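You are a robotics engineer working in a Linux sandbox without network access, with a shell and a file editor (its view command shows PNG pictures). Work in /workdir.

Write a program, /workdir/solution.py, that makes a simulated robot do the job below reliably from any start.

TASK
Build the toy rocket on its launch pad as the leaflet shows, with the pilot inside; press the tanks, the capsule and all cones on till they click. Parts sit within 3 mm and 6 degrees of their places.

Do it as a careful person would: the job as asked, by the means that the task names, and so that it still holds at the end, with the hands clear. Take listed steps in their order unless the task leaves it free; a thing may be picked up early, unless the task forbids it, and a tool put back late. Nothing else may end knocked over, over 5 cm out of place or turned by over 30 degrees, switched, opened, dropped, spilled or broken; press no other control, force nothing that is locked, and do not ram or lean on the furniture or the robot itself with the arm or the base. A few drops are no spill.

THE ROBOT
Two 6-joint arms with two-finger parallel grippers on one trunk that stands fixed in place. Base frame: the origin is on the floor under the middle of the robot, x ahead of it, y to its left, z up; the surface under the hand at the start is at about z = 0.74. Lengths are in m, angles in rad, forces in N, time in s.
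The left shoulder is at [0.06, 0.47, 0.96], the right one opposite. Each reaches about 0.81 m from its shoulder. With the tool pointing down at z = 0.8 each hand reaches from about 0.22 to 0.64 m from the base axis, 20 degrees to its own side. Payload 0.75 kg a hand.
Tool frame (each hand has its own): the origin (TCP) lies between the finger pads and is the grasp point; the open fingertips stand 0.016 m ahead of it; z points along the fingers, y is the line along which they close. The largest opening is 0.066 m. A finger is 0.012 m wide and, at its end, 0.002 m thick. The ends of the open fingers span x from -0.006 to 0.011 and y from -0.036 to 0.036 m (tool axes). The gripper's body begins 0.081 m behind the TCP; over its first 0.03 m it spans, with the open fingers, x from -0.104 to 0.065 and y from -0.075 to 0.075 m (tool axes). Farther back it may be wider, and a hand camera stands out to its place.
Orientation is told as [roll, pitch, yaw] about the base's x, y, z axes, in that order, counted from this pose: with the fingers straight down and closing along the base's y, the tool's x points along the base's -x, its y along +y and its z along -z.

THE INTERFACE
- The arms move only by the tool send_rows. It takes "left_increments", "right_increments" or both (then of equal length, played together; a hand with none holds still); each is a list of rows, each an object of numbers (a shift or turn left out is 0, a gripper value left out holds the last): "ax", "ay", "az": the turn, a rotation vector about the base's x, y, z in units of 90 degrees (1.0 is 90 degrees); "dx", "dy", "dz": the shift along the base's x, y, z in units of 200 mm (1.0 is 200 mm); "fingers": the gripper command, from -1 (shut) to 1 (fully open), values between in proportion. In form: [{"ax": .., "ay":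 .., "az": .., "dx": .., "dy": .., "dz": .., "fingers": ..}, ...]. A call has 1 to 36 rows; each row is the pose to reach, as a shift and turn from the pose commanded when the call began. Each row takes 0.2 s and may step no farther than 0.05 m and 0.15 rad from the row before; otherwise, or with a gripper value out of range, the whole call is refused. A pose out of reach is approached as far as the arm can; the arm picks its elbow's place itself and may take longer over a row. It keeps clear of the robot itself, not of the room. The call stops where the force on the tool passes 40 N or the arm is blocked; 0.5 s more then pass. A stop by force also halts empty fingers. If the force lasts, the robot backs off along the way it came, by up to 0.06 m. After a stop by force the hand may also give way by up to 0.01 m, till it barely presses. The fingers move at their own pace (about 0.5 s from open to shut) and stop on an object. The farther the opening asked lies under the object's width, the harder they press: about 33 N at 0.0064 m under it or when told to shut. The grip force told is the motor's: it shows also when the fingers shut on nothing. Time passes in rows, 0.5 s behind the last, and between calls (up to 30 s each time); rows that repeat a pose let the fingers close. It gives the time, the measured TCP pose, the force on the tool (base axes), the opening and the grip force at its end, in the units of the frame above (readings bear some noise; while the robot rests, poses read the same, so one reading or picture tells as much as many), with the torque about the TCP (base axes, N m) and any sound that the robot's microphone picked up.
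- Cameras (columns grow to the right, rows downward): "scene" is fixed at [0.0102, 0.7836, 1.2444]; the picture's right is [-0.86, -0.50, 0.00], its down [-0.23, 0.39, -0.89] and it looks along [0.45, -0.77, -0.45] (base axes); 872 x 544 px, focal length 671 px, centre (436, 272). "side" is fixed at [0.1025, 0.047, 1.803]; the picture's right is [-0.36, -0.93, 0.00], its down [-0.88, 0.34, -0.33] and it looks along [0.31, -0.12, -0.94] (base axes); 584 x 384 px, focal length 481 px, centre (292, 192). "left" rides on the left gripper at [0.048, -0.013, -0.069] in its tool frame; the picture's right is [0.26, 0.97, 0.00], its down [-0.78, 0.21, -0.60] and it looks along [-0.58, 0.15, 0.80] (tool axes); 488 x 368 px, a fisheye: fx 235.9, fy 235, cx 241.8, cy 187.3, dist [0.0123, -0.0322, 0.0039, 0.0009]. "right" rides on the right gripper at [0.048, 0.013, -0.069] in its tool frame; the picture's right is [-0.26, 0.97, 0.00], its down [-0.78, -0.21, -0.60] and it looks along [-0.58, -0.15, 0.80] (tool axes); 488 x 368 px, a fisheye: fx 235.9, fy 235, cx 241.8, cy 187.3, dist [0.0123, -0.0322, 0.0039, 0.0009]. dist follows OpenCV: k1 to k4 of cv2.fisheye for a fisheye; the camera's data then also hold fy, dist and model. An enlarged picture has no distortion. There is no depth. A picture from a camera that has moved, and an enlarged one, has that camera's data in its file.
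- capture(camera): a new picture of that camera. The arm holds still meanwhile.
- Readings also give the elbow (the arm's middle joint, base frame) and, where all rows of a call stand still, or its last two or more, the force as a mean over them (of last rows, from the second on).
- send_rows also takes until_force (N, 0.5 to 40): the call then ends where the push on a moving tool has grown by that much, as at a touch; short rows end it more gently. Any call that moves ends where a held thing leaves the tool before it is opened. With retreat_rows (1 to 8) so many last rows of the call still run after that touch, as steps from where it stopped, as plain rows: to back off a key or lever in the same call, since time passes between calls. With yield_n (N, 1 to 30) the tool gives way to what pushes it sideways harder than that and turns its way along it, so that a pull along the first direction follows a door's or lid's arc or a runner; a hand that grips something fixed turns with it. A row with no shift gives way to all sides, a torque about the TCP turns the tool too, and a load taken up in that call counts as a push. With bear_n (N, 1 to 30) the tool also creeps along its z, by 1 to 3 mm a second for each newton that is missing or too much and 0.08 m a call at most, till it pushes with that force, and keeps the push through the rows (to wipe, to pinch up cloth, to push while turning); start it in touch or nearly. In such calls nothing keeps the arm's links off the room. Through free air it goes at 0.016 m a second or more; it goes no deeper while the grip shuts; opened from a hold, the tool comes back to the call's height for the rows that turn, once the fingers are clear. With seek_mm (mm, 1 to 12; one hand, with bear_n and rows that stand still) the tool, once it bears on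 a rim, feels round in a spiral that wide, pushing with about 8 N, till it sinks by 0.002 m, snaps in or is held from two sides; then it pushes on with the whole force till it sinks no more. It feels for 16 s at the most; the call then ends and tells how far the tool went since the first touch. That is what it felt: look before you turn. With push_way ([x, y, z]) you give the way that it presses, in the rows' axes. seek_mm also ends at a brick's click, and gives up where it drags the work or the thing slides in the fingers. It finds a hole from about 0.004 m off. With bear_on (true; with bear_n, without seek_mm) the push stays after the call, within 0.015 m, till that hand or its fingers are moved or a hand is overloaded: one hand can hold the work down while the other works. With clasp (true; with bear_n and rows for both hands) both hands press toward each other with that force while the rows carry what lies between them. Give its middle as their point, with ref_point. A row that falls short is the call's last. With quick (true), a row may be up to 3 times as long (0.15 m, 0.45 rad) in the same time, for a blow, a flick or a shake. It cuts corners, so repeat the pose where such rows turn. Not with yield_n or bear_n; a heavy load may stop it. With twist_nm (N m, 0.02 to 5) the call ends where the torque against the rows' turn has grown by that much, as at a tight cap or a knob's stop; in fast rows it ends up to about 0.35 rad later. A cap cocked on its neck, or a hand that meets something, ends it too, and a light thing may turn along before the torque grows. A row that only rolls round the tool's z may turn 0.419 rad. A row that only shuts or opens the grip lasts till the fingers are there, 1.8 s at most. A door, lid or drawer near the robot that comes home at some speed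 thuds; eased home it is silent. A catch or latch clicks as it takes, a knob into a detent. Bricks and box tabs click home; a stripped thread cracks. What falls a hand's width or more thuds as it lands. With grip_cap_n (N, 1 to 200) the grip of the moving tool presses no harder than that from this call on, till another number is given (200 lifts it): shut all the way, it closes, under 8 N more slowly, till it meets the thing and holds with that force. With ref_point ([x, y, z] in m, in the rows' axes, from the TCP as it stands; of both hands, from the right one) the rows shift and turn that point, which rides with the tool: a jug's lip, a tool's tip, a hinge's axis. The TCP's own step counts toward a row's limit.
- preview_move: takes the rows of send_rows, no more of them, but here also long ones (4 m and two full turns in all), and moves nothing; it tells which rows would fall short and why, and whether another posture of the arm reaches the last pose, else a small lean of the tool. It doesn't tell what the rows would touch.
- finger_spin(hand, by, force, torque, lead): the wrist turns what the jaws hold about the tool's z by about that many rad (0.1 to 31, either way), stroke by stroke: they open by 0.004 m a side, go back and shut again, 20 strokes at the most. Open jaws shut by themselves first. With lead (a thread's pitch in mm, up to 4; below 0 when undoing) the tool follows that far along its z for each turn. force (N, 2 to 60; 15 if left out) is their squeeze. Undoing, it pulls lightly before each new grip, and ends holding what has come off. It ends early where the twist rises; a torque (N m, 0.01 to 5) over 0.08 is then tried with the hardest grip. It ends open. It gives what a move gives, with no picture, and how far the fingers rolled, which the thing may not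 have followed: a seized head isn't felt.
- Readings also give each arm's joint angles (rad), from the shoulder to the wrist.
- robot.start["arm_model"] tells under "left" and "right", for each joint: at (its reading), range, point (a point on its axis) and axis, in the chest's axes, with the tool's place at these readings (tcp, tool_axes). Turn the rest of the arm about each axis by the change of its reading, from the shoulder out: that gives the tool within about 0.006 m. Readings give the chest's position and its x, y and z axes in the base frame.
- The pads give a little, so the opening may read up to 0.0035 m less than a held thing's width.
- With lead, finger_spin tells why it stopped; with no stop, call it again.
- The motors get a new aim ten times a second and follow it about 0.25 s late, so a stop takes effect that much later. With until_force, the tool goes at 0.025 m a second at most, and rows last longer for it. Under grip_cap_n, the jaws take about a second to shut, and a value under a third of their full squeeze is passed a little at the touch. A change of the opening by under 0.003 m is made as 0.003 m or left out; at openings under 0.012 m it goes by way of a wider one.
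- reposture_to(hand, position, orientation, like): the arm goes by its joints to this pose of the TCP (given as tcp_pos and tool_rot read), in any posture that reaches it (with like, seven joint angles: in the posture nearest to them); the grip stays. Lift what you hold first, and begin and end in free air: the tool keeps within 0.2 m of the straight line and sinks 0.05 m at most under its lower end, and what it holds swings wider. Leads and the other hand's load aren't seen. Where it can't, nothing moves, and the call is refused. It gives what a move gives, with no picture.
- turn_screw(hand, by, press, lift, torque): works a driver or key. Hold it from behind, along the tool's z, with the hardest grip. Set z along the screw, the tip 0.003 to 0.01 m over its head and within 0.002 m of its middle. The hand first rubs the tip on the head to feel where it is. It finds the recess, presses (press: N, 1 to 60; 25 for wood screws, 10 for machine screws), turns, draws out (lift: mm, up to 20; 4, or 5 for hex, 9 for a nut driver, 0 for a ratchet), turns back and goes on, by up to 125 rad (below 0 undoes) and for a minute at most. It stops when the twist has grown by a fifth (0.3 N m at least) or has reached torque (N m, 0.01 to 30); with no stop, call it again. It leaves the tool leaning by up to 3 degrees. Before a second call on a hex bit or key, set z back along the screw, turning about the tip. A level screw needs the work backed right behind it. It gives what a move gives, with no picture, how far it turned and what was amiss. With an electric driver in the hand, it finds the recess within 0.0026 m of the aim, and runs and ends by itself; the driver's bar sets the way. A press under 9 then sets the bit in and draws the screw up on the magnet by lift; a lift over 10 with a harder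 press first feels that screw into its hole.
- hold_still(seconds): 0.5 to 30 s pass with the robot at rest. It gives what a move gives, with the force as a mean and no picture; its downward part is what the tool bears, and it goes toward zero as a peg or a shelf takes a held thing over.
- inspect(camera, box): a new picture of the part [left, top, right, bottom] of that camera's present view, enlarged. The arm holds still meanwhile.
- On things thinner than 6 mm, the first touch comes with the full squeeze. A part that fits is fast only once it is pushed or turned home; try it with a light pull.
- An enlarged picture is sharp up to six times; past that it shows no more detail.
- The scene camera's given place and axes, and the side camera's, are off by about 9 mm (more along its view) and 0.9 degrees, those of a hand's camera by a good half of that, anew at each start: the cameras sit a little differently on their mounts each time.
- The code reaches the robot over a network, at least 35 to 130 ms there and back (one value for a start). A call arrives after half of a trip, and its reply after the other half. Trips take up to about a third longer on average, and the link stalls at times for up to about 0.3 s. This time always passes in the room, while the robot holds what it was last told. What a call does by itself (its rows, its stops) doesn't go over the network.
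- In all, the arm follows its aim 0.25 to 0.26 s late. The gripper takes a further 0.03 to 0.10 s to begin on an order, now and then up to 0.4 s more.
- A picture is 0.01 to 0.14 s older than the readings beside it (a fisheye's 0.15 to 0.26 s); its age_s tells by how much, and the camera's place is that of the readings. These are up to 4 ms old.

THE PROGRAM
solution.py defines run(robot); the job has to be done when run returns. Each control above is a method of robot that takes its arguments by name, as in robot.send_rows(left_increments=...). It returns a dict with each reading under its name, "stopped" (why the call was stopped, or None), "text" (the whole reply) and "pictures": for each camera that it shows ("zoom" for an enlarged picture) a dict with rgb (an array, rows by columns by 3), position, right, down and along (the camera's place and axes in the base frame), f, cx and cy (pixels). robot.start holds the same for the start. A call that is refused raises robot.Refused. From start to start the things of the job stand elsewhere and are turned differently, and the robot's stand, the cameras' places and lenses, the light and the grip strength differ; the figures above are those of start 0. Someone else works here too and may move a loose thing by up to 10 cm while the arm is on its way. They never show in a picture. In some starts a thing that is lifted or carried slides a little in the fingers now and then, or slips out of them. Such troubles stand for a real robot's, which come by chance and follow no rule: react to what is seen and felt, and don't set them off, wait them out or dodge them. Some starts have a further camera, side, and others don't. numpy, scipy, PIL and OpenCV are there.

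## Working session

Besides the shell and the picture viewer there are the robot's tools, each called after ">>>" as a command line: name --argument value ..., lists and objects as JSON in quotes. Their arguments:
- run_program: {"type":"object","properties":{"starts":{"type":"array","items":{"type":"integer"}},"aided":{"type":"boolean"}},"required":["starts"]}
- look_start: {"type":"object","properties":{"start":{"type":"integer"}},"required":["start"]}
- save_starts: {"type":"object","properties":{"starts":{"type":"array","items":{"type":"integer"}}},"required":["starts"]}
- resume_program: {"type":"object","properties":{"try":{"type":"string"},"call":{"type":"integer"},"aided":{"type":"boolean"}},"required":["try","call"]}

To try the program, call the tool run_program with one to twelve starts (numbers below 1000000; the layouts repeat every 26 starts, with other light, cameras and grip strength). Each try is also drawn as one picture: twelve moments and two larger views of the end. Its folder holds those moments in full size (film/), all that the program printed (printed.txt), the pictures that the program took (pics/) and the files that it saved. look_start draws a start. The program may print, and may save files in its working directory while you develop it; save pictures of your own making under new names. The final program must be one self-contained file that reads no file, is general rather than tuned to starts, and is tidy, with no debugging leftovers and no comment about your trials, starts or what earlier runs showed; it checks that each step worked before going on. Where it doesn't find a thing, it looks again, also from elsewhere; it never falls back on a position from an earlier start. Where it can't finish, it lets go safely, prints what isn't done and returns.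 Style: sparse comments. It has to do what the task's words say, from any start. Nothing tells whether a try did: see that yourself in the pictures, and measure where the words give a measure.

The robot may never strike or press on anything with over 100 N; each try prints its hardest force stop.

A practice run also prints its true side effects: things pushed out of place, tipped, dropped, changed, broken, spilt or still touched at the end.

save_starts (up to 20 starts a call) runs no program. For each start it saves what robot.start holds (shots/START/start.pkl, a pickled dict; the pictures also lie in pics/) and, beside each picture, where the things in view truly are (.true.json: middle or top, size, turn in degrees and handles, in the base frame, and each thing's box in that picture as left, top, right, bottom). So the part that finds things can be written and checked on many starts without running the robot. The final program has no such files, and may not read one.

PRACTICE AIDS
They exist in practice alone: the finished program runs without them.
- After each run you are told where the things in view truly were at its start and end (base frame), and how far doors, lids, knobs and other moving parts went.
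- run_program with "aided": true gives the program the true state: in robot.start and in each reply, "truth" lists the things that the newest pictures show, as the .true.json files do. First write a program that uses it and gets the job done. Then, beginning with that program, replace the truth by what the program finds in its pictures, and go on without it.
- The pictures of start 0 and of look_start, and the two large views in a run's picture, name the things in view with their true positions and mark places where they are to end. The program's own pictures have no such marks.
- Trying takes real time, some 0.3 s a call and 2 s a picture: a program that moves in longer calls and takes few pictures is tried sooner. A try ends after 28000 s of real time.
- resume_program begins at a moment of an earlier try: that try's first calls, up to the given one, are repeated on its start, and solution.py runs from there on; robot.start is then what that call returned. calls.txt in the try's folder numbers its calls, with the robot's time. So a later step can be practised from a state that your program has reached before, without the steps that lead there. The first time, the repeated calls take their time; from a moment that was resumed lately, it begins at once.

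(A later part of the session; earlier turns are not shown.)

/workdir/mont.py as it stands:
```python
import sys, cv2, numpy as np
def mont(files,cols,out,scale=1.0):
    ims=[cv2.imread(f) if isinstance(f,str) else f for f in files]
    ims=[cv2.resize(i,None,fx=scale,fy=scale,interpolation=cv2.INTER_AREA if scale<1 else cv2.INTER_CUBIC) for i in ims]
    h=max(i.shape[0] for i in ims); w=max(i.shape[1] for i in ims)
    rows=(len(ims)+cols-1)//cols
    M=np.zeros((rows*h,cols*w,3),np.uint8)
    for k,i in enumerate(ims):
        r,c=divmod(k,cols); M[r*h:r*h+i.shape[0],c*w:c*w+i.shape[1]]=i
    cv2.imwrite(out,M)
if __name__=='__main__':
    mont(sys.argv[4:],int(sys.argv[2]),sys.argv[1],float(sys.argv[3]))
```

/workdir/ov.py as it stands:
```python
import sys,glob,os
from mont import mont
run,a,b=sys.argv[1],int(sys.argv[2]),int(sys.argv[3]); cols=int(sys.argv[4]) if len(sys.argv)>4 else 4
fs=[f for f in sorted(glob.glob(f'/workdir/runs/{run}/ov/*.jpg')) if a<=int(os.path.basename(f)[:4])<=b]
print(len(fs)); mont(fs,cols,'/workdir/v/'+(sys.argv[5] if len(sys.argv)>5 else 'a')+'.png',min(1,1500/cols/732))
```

View /workdir/v/a.png

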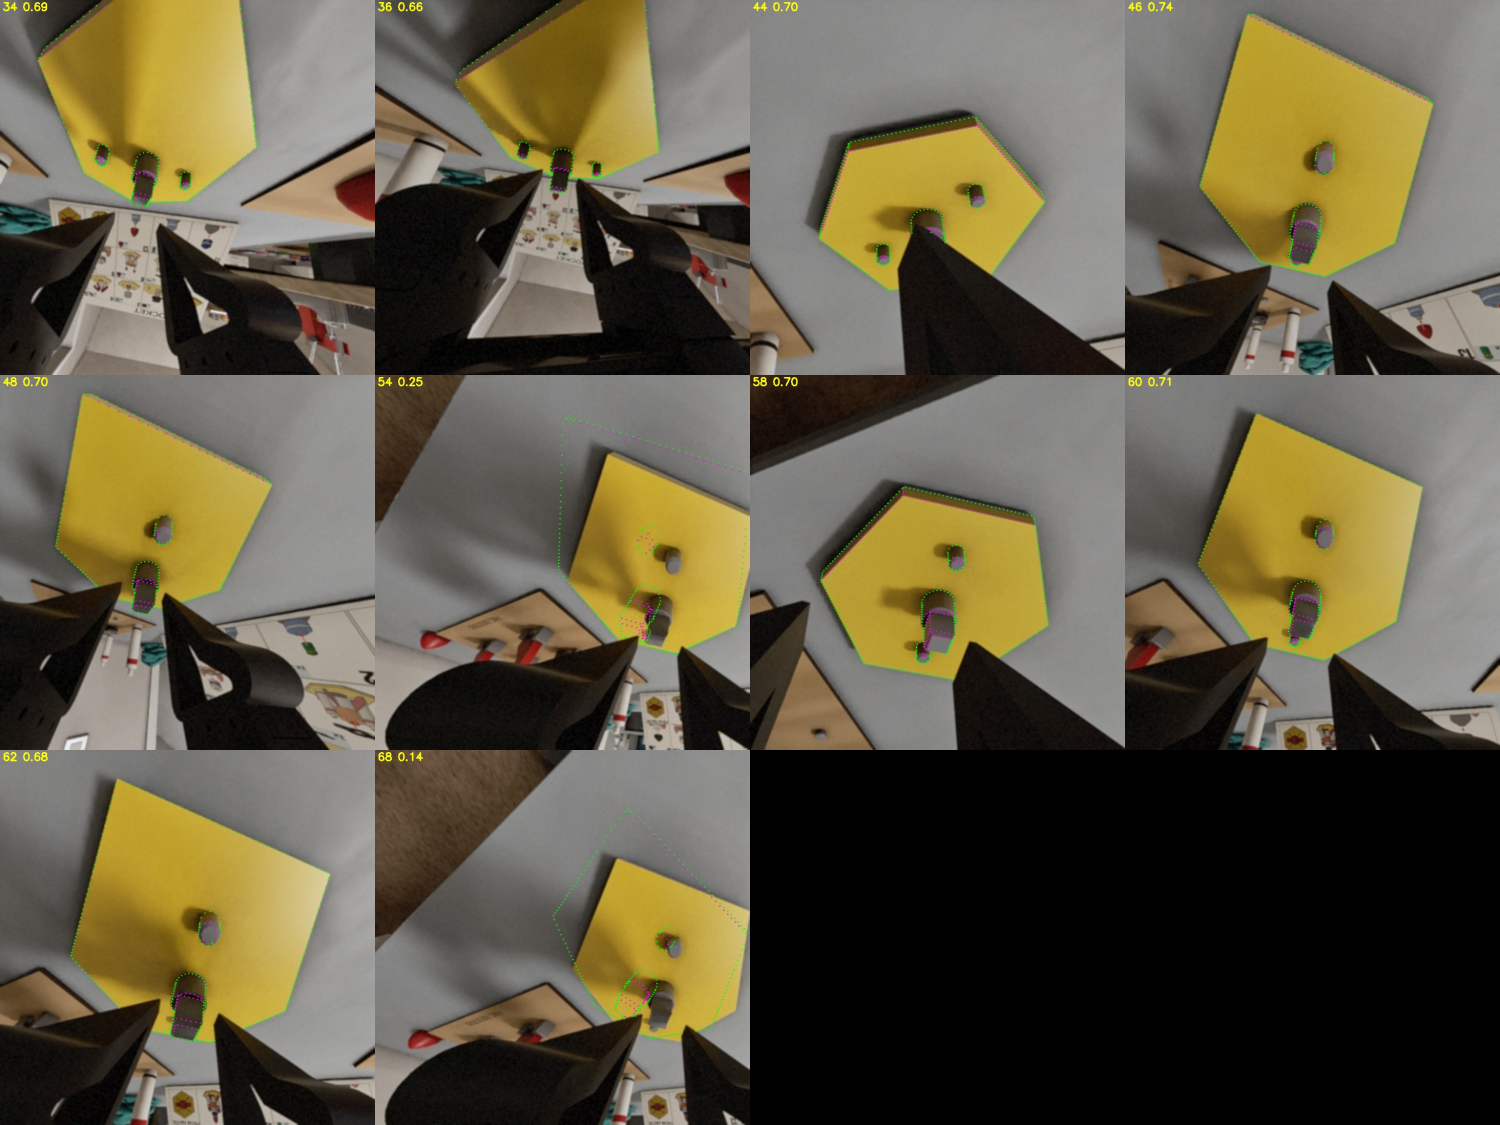

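View /workdir/v/b.png

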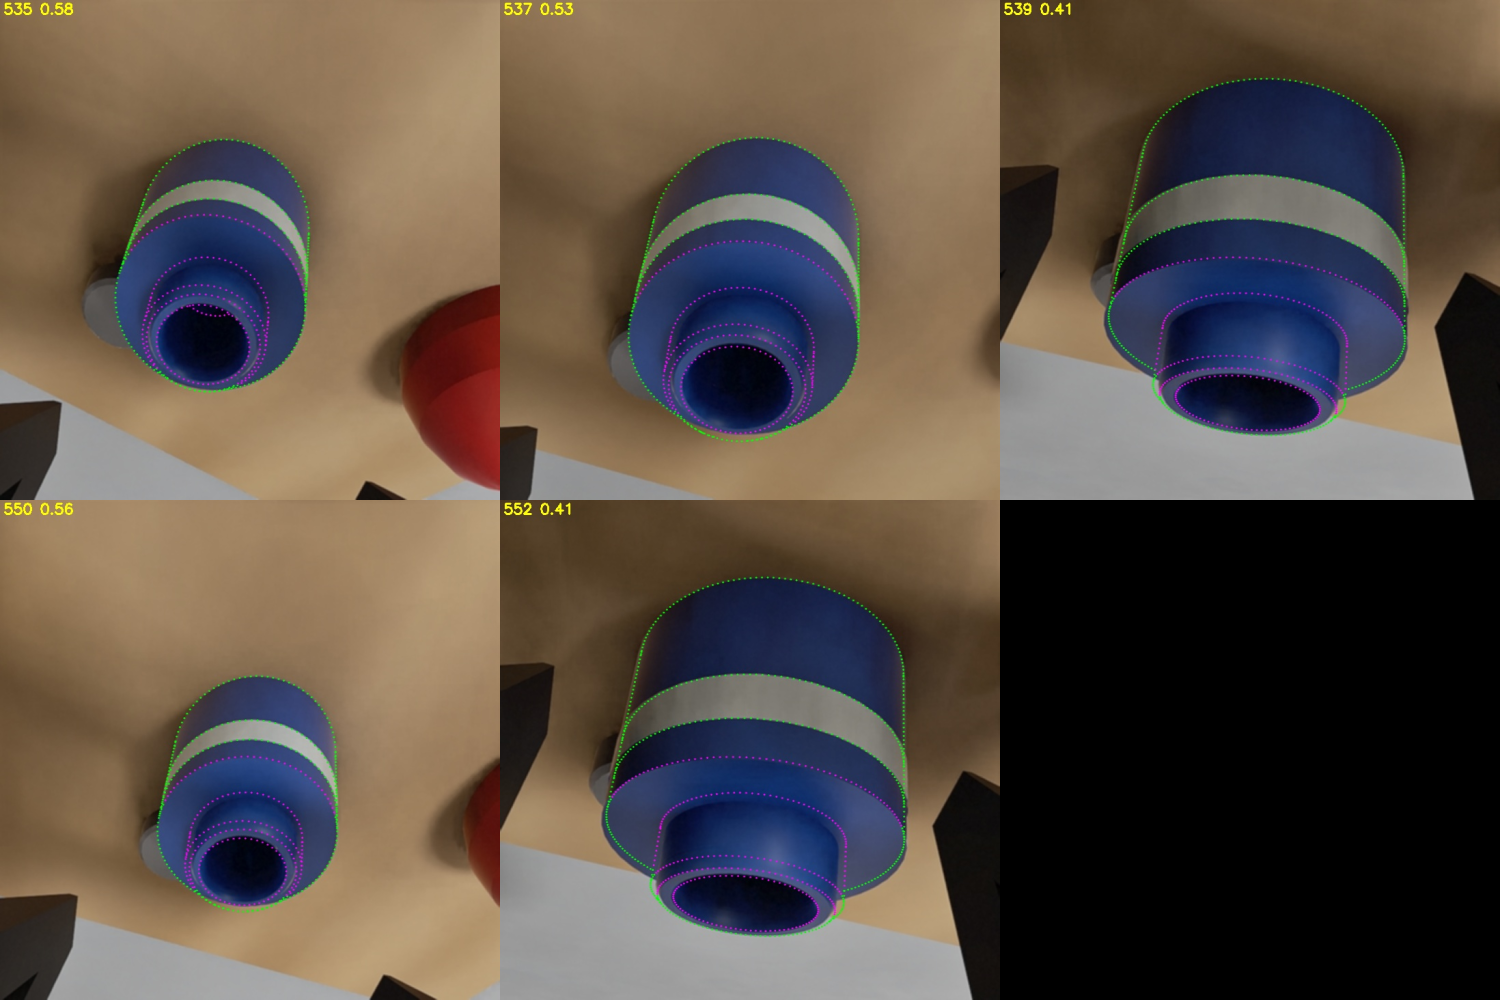

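View /workdir/runs/024_start5/film.png

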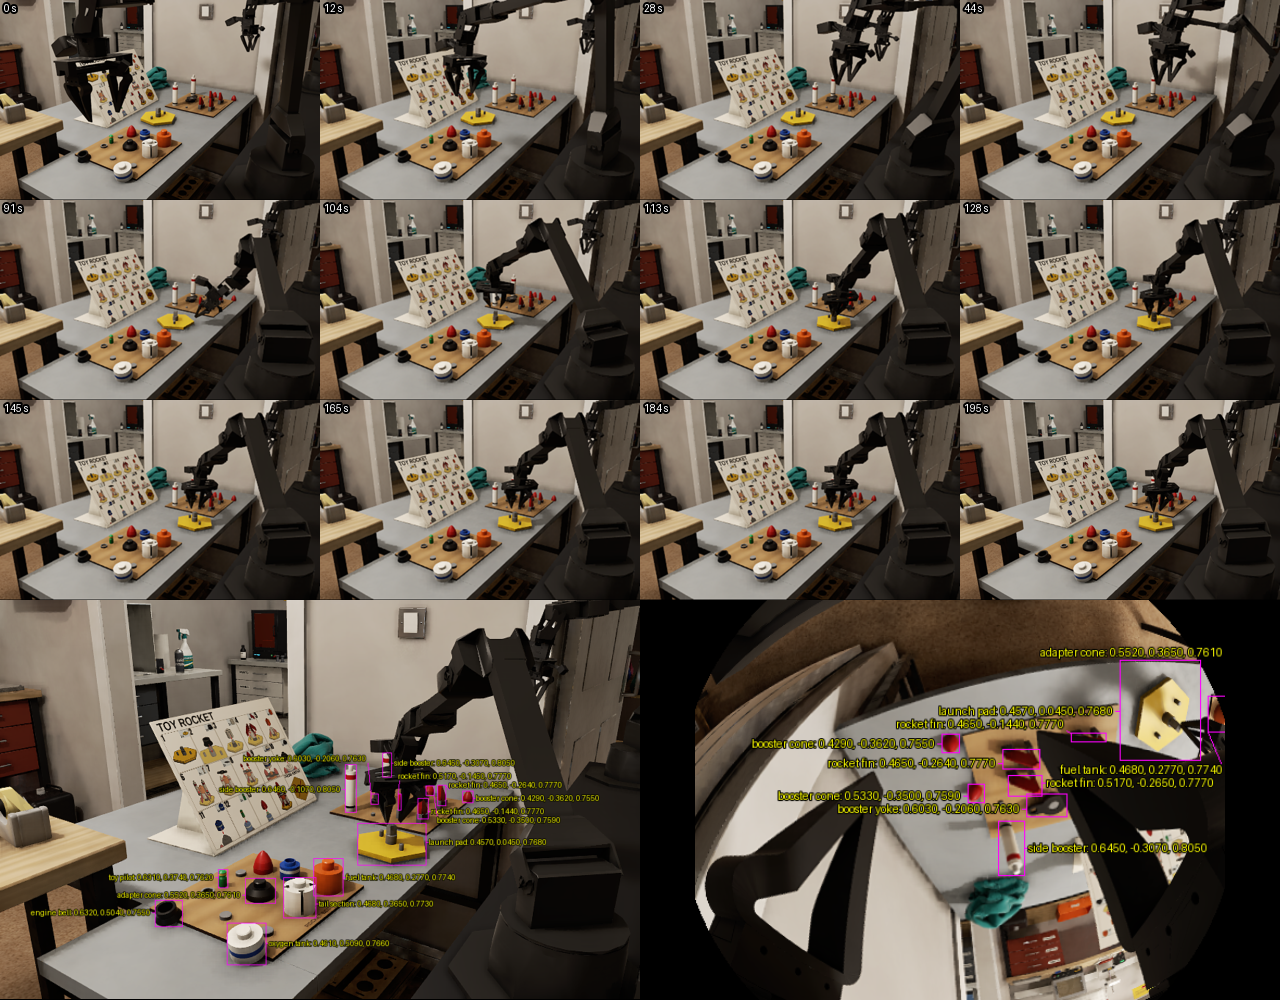

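```bash
cd /workdir; python ov.py 024_start3 35 215 6; sed -n '33,70p' runs/024_start5/calls.txt | tr '\n' ';'
```

```text
37
33 83.3 s send_rows;34 83.4 s inspect;35 85.7 s send_rows;36 85.8 s inspect;37 86.9 s send_rows;38 91.4 s send_rows;39 92.4 s send_rows;40 93.6 s send_rows;41 94.4 s reposture_to;42 98.0 s send_rows;43 98.1 s capture;44 98.3 s inspect;45 103.6 s send_rows;46 103.7 s inspect;47 105.8 s send_rows;48 105.9 s inspect;49 107.1 s send_rows;50 112.7 s send_rows;51 113.7 s send_rows;52 114.7 s send_rows;53 116.1 s send_rows;54 116.3 s inspect;55 117.6 s send_rows;56 120.2 s send_rows;57 120.3 s capture;58 120.5 s inspect;59 125.3 s send_rows;60 125.5 s inspect;61 127.6 s send_rows;62 127.7 s inspect;63 128.9 s send_rows;64 132.7 s send_rows;65 133.5 s send_rows;66 134.5 s send_rows;67 135.9 s send_rows;68 136.0 s inspect;69 137.3 s send_rows;70 139.9 s send_rows;
```

View /workdir/v/a.png

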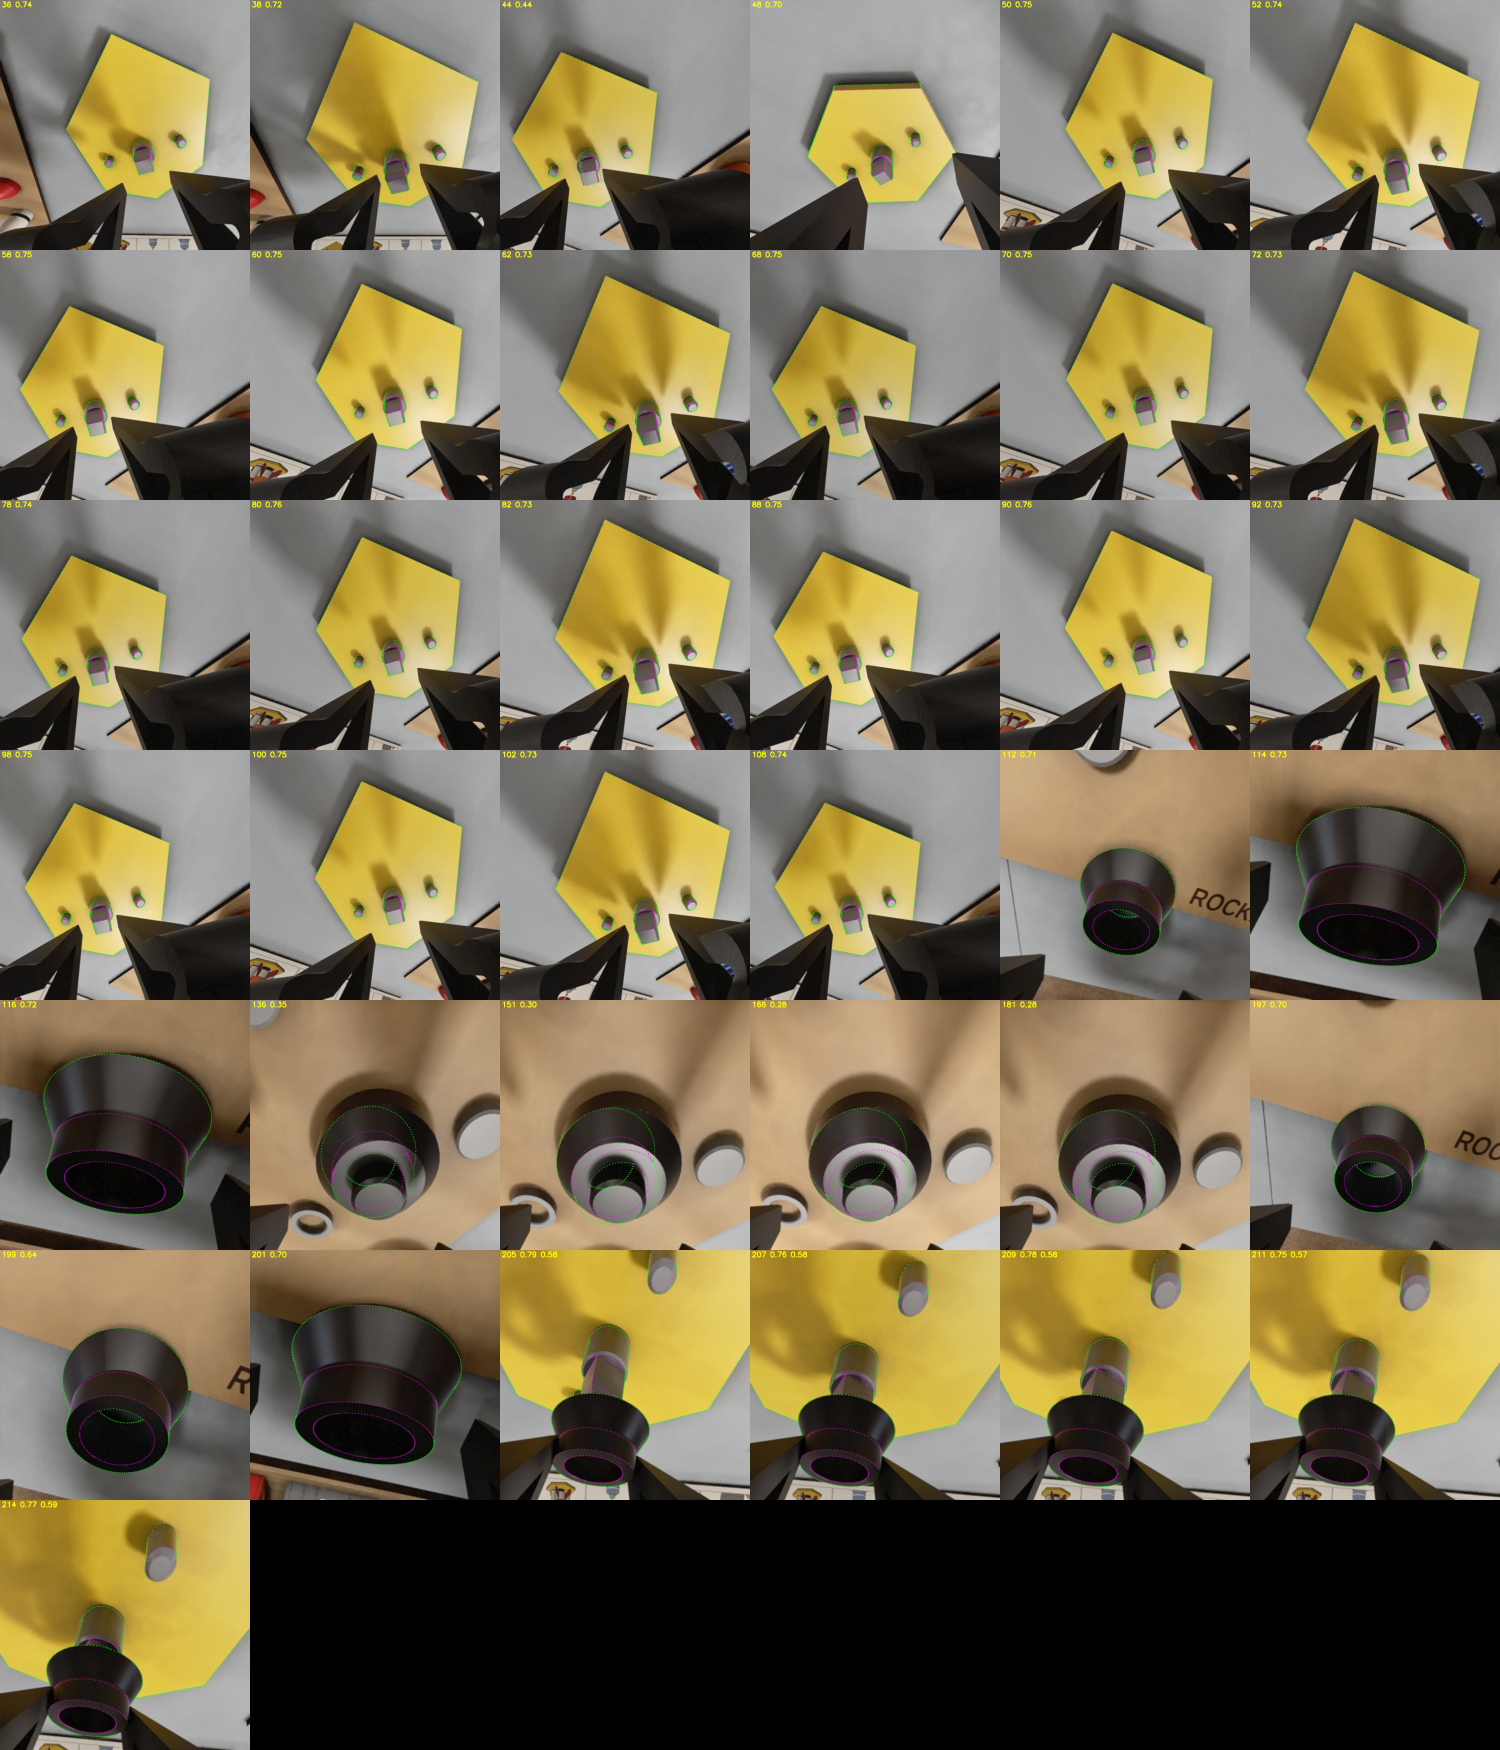

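```bash
cd /workdir; python ov.py 024_start11 106 175 5; grep -n "line\|enter\|down\|Trou\|==" runs/024_start11/log.txt | sed -n '16,50p' | cut -c1-90
```

```text
29
20:     enter [ 0.3  0.1 14.9  0.3  0.2  0.1] [ 1.2 -1.   3. ]
21:     down [-0.5  0.7  0.6  0.8  0.6  0.1] [0.  0.  3.6]
23:== tail call 105 cpu 38 wall 248 mem 372
24:     line 0 [ 4.1 -3.7 55.4 -0.3 -0.7 -0.4]
25:     line 1 [-0.2 -0.4 43.4  0.1  0.1  0.1]
26:     line 2 [ 0.1  0.  45.8 -0.1  0.2  0. ]
27:     line 3 [ 0.9 -0.1 44.8 -0.1  0.2  0.1]
28:     enter [ 1.  -0.  35.1  0.2  0.4  0.4] [ 1.  -0.2  4.8]
29:     down [ 1.3  0.6 35.   0.5  0.2  0.6] [-2.4 -3.6 11.5]
30:Trouble: the fin is not on the rocket.
31:     line 0 [-0.4  0.  54.8  0.2  0.1 -0. ]
32:     line 1 [ 0.2 -0.  44.   0.2  0.1 -0.1]
33:     enter [ 1.   1.2 39.2  0.7  0.  -0.2] [-0.5  1.4  7.1]
34:     line 0 [ 0.4 -0.8 55.6 -0.2  0.4 -0.1]
35:     line 1 [ 0.2 -0.4 44.9  0.1 -0.2  0.3]
36:     enter [ 1.9  1.5 38.7  0.7 -0.4  0.5] [0.2 2.  7.4]
37:     line 0 [ 1.4 -0.4 56.1  0.4 -0.1 -0.4]
38:     line 1 [ 1.6  0.3 44.2 -0.1 -0.1 -0.1]
39:     line 2 [-0.  -0.1 44.8 -0.1 -0.2 -0.3]
40:     enter [ 0.5  1.9 37.1 -0.2 -0.   0.1] [0.5 0.5 5.9]
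41:     line 0 [ 0.4  0.4 55.8  1.2  0.2 -0.3]
42:     line 1 [ 0.6  0.2 45.   1.2 -0.  -0. ]
43:     line 2 [ 0.9 -0.4 45.9  0.3  0.   0.2]
44:     line 3 [-0.2 -0.6 44.4  0.2 -0.1  0.2]
45:     line 4 [-0.1 -0.3 44.5 -0.  -0.  -0.1]
46:     enter [ 0.4  2.6 35.  -1.1  0.3  0.9] [-0.8  0.   6.8]
47:     down [ 1.   3.4 34.6 -0.5  0.6  0.7] [-2.3 -3.3 12. ]
49:Trouble: the fin is not down.
50:Trouble: the fin is not where it was.
51:     line 0 [15.5  3.5 76.2  2.1 -1.3 -2.1]
52:Trouble: the fin and the rocket do not show as they should.
54:     line 0 [-3.9  1.7 48.1 -0.8  0.4  0.7]
55:     line 1 [-0.6 -0.4 42.3  2.6  0.3  0.5]
56:     line 2 [ 0.5 -0.3 41.8 -0.6  0.1 -0.1]
57:     enter [ 0.  -0.3 37.3 -0.4  0.  -0.1] [-1.6 -1.2  5.9]
```

View /workdir/v/a.png

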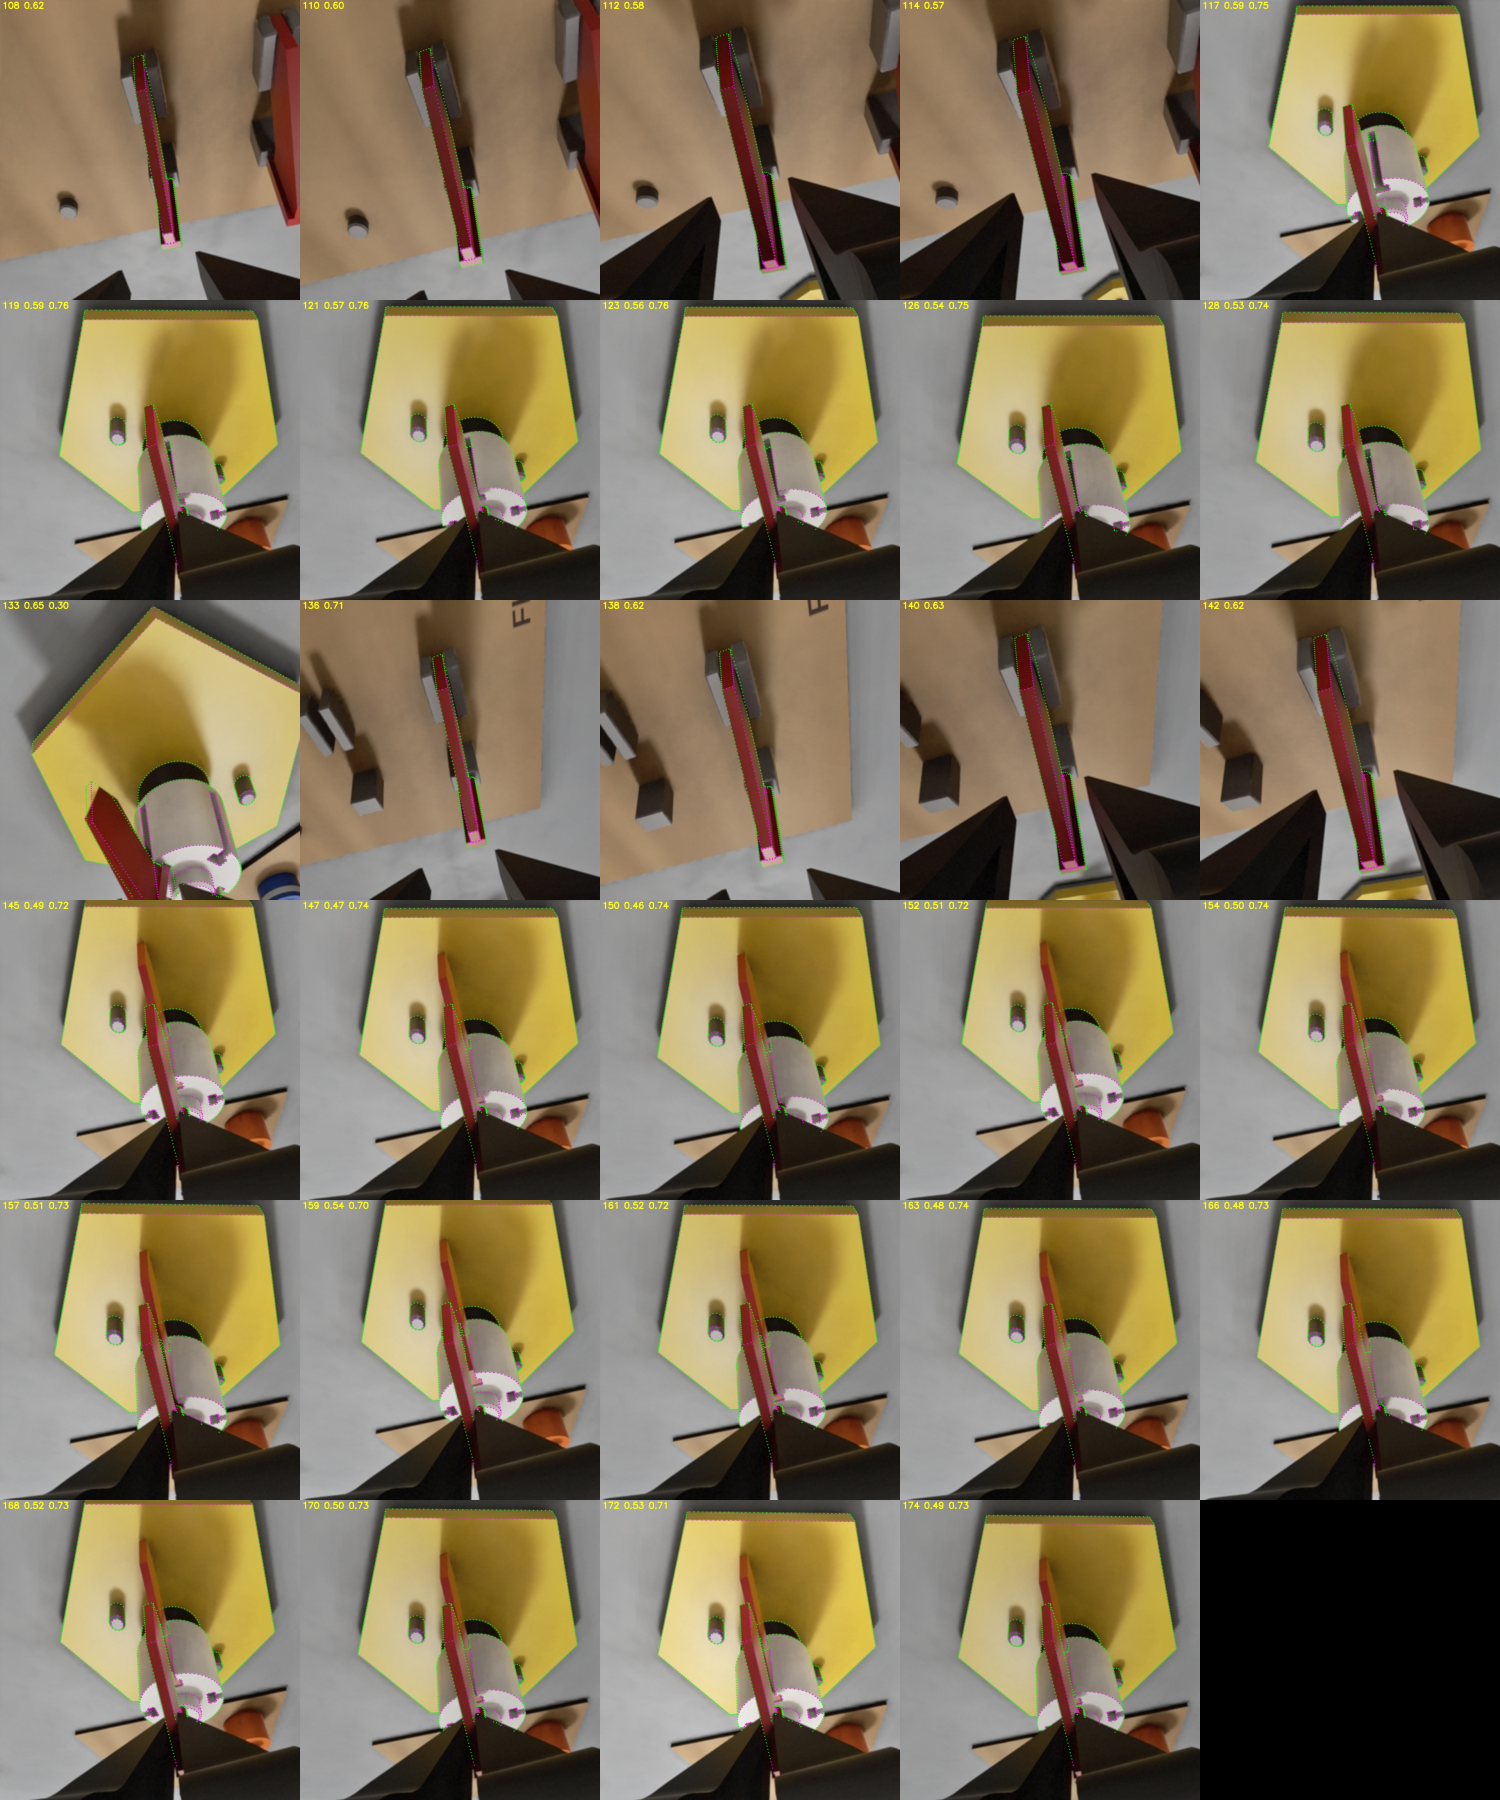

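```bash
cd /workdir; python - <<'E'
import glob,os
from mont import mont
fs=[f'runs/024_start24/ov/{n:04d}.jpg' for n in range(187,275)]; fs=[f for f in fs if os.path.exists(f)]
print([f[-8:-4] for f in fs])
fs=fs[:7]+fs[-14:-6]
g=[f'runs/024_start9/ov/{n:04d}.jpg' for n in range(240,262)]; g=[f for f in g if os.path.exists(f)]
mont(fs+g[:5],5,'v/a.png',0.41)
E
grep -n "line\|enter\|down\|Trou\|==\|check" runs/024_start24/log.txt | sed -n '22,58p' | cut -c1-90; grep -B9 -A3 "not line" runs/024_start9/log.txt
```

```text
['0189', '0191', '0193', '0195', '0197', '0200', '0202', '0204', '0207', '0209', '0211', '0214', '0218', '0223', '0225', '0227', '0230', '0232', '0235', '0239', '0244', '0246', '0248', '0250', '0256', '0258', '0260', '0266', '0268', '0270']
26:     line 4 [-0.3 -0.4 25.6 -0.1  0.   0.4]
27:     enter [-0.5  0.4 14.1  0.   0.   0.5] [-1.1  0.3  2.6]
28:     down [ 0.1 -0.   0.6 -0.2  0.   0.6] [ 1.9 -1.8  1.9]
29:     check [-0.   0.1  0.2 -0.2  0.1  0.7] 0.76 0.70
30:== tail call 186 cpu 44 wall 359 mem 372
31:Trouble: the fin is not where it was.
32:     line 0 [ 1.8 -5.7 56.1 -0.1 -0.7  0.2]
33:     line 1 [-0.3 -1.1 45.  -0.2  0.2  0. ]
34:     line 2 [-0.1 -0.7 45.3 -0.2  0.3 -0. ]
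35:     enter [ 0.5 -1.2 35.1 -0.4  0.3 -0.4] [0.6 2.3 2.8]
36:     down [ 1.2  0.6 24.4  0.7  0.1 -0.1] [-0.9 -2.6 14.2]
37:     check [-0.8  0.6  1.3  0.  -0.1 -2.1] 0.72 0.61
38:== fin call 223 cpu 48 wall 414 mem 372
39:     line 0 [-0.   0.3 57.3 -0.2 -0.1 -0.2]
40:     line 1 [-0.4  0.3 45.4  0.   0.  -0. ]
41:     enter [ 0.1 -0.8 34.4 -0.5 -0.  -0. ] [1.4 0.9 2.2]
42:     down [ 0.8  0.1 24.7  0.2 -0.8 -0.4] [-3.2 -1.7 10.3]
43:     check [ 0.5 -0.6  0.5 -0.2  0.3  1. ] 0.68 0.62
44:== fin call 244 cpu 51 wall 455 mem 372
45:     line 0 [ -6.3 -11.7  52.9   0.7  -0.9  -0.2]
46:     line 1 [-13.3 -12.2  49.8  -0.4  -0.2   0.3]
47:     line 2 [-11.7 -12.4  50.3  -0.   -0.3   0.1]
48:     line 3 [-10.3 -11.8  49.9   0.3  -0.5  -0.1]
49:     line 4 [ -7.6 -17.7  39.4  -0.4   0.5  -0.2]
50:     line 5 [-11.4 -10.9  49.6   0.6  -0.1  -0.1]
51:     line 6 [ -7.8 -16.1  39.4  -0.4   0.4  -0.2]
52:     line 7 [-12.   -9.1  50.2   0.5  -0.    0.2]
53:Trouble: the fin does not line up.
54:     line 0 [-15.  -14.4  50.1  -1.1   0.8   0.1]
55:     line 1 [-10.1  -9.1  50.7   0.5  -0.7  -0. ]
56:     line 2 [-9.7 -9.8 51.   0.5 -0.7  0.3]
57:     line 3 [ -7.  -17.4  39.6  -0.6  -0.2  -0.4]
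58:     line 4 [ -8.  -16.2  39.4  -0.3   0.5  -0.5]
59:     line 5 [ -7.6 -12.5  39.9   0.1   0.3  -0. ]
60:     line 6 [-14.   -9.9  50.1  -0.    0.6   0.3]
61:     line 7 [-11.8  -8.1  50.5   0.4  -0.1   0.4]
62:Trouble: the fin does not line up.
== fin call 179 cpu 49 wall 390 mem 383
     line 0 [-1.8 -1.4 55.9 -0.8 -0.2  0.6]
     line 1 [ 0.5  0.9 44.2 -0.   0.1 -0.1]
     line 2 [-0.9  0.6 44.5  0.1  0.2  0.2]
     line 3 [-0.6 -0.6 45.1  0.2  0.2 -0. ]
     line 4 [ 0.4 -1.  44.9 -0.1 -0.1 -0. ]
     line 5 [-0.3  1.3 47.4 -0.2 -0.1 -0.2]
     line 6 [-1.3 -0.3 43.6  0.   0.2  0.1]
     line 7 [ 1.9  0.7 45.2  0.2 -0.1 -0.1]
Trouble: the fin does not line up.
     line 0 [-1.3 -0.3 55.8 -0.  -0.1 -0. ]
     line 1 [-0.8 -0.3 46.1 -0.1  0.2  0.1]
     line 2 [ 0.4 -0.5 44.  -0.1  0.2  0.1]
```

View /workdir/v/a.png

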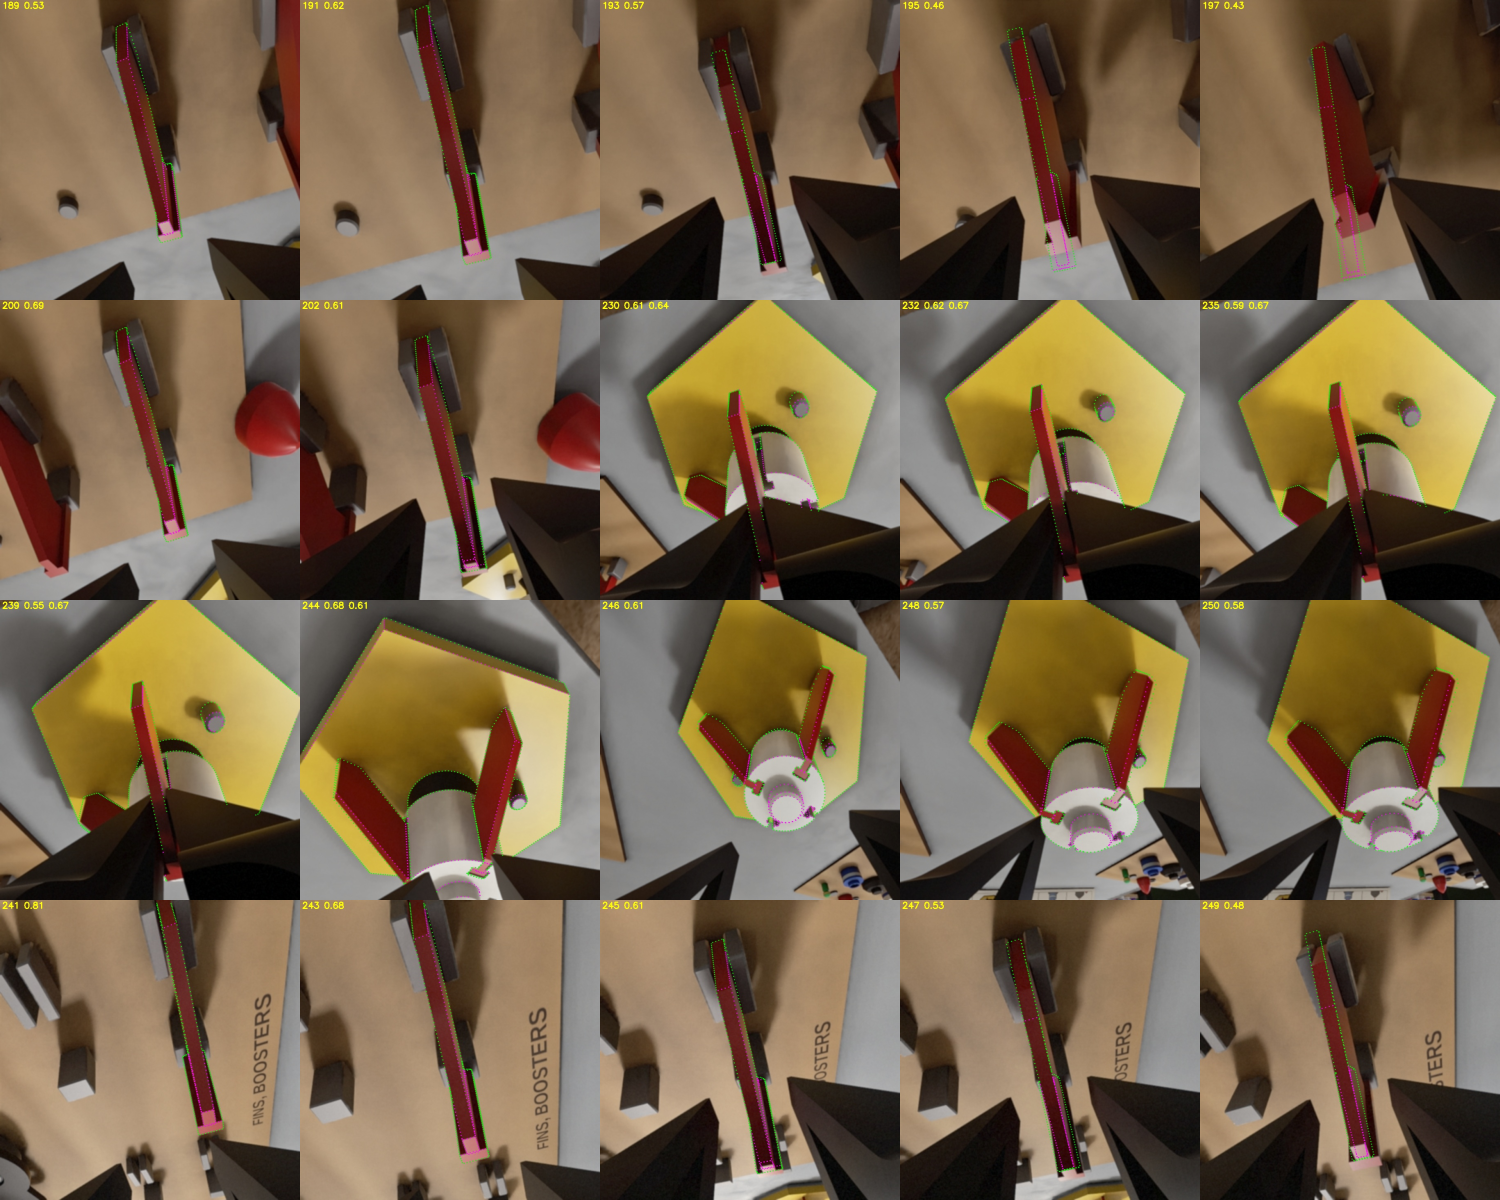

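```bash
cd /workdir; python - <<'E'
import glob,os
from mont import mont
def g(run,a,b): return [f for f in (f'runs/{run}/ov/{n:04d}.jpg' for n in range(a,b)) if os.path.exists(f)]
fs=g('024_start0',45,70)[:4]+g('024_start0',96,125)[:2]+g('024_start3',227,250)[:4]+g('024_start24',34,56)[:5]
print([f[-20:-4] for f in fs])
mont(fs,5,'v/a.png',0.41)
E
grep "^\[(" runs/024_start{0,3,5}/log.txt
```

```text
['4_start0/ov/0047', '4_start0/ov/0062', '4_start0/ov/0065', '4_start0/ov/0067', '4_start0/ov/0097', '4_start0/ov/0099', '4_start3/ov/0228', '4_start3/ov/0240', '4_start3/ov/0242', '4_start3/ov/0245', '_start24/ov/0036', '_start24/ov/0038', '_start24/ov/0043', '_start24/ov/0045', '_start24/ov/0051']
runs/024_start0/log.txt:[('nose', [550, 212]), ('bell', [397, 403]), ('tail', [599, 375]), ('adapter', [468, 258]), ('capsule', [466, 170]), ('fuel', [383, 171]), ('oxygen', [378, 298]), ('pilot', [544, 280]), ('cone', [319, -263]), ('fin', [445, -379]), ('cone', [480, -233]), ('booster', [582, -416]), ('yoke', [179, -184]), ('booster', [544, -220]), ('fin', [395, -389]), ('fin', [371, -272]), ('fin', [422, -261])]
runs/024_start3/log.txt:[('nose', [503, 199]), ('tail', [316, 217]), ('bell', [266, 285]), ('fuel', [317, 129]), ('capsule', [400, 128]), ('adapter', [430, 274]), ('pilot', [458, 122]), ('oxygen', [505, 342]), ('cone', [362, -489]), ('cone', [449, -288]), ('yoke', [442, -390]), ('booster', [451, -498]), ('fin', [348, -400]), ('fin', [299, -384]), ('fin', [385, -286]), ('fin', [336, -270]), ('booster', [512, -308])]
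runs/024_start5/log.txt:[('bell', [627, 505]), ('nose', [607, 289]), ('tail', [465, 369]), ('adapter', [758, 529]), ('fuel', [465, 281]), ('capsule', [551, 283]), ('oxygen', [456, 509]), ('pilot', [627, 378]), ('cone', [429, -357]), ('fin', [465, -239]), ('fin', [463, -119]), ('fin', [517, -240]), ('fin', [516, -118]), ('booster', [646, -301]), ('cone', [532, -340]), ('yoke', [602, -202]), ('booster', [645, -101])]
```

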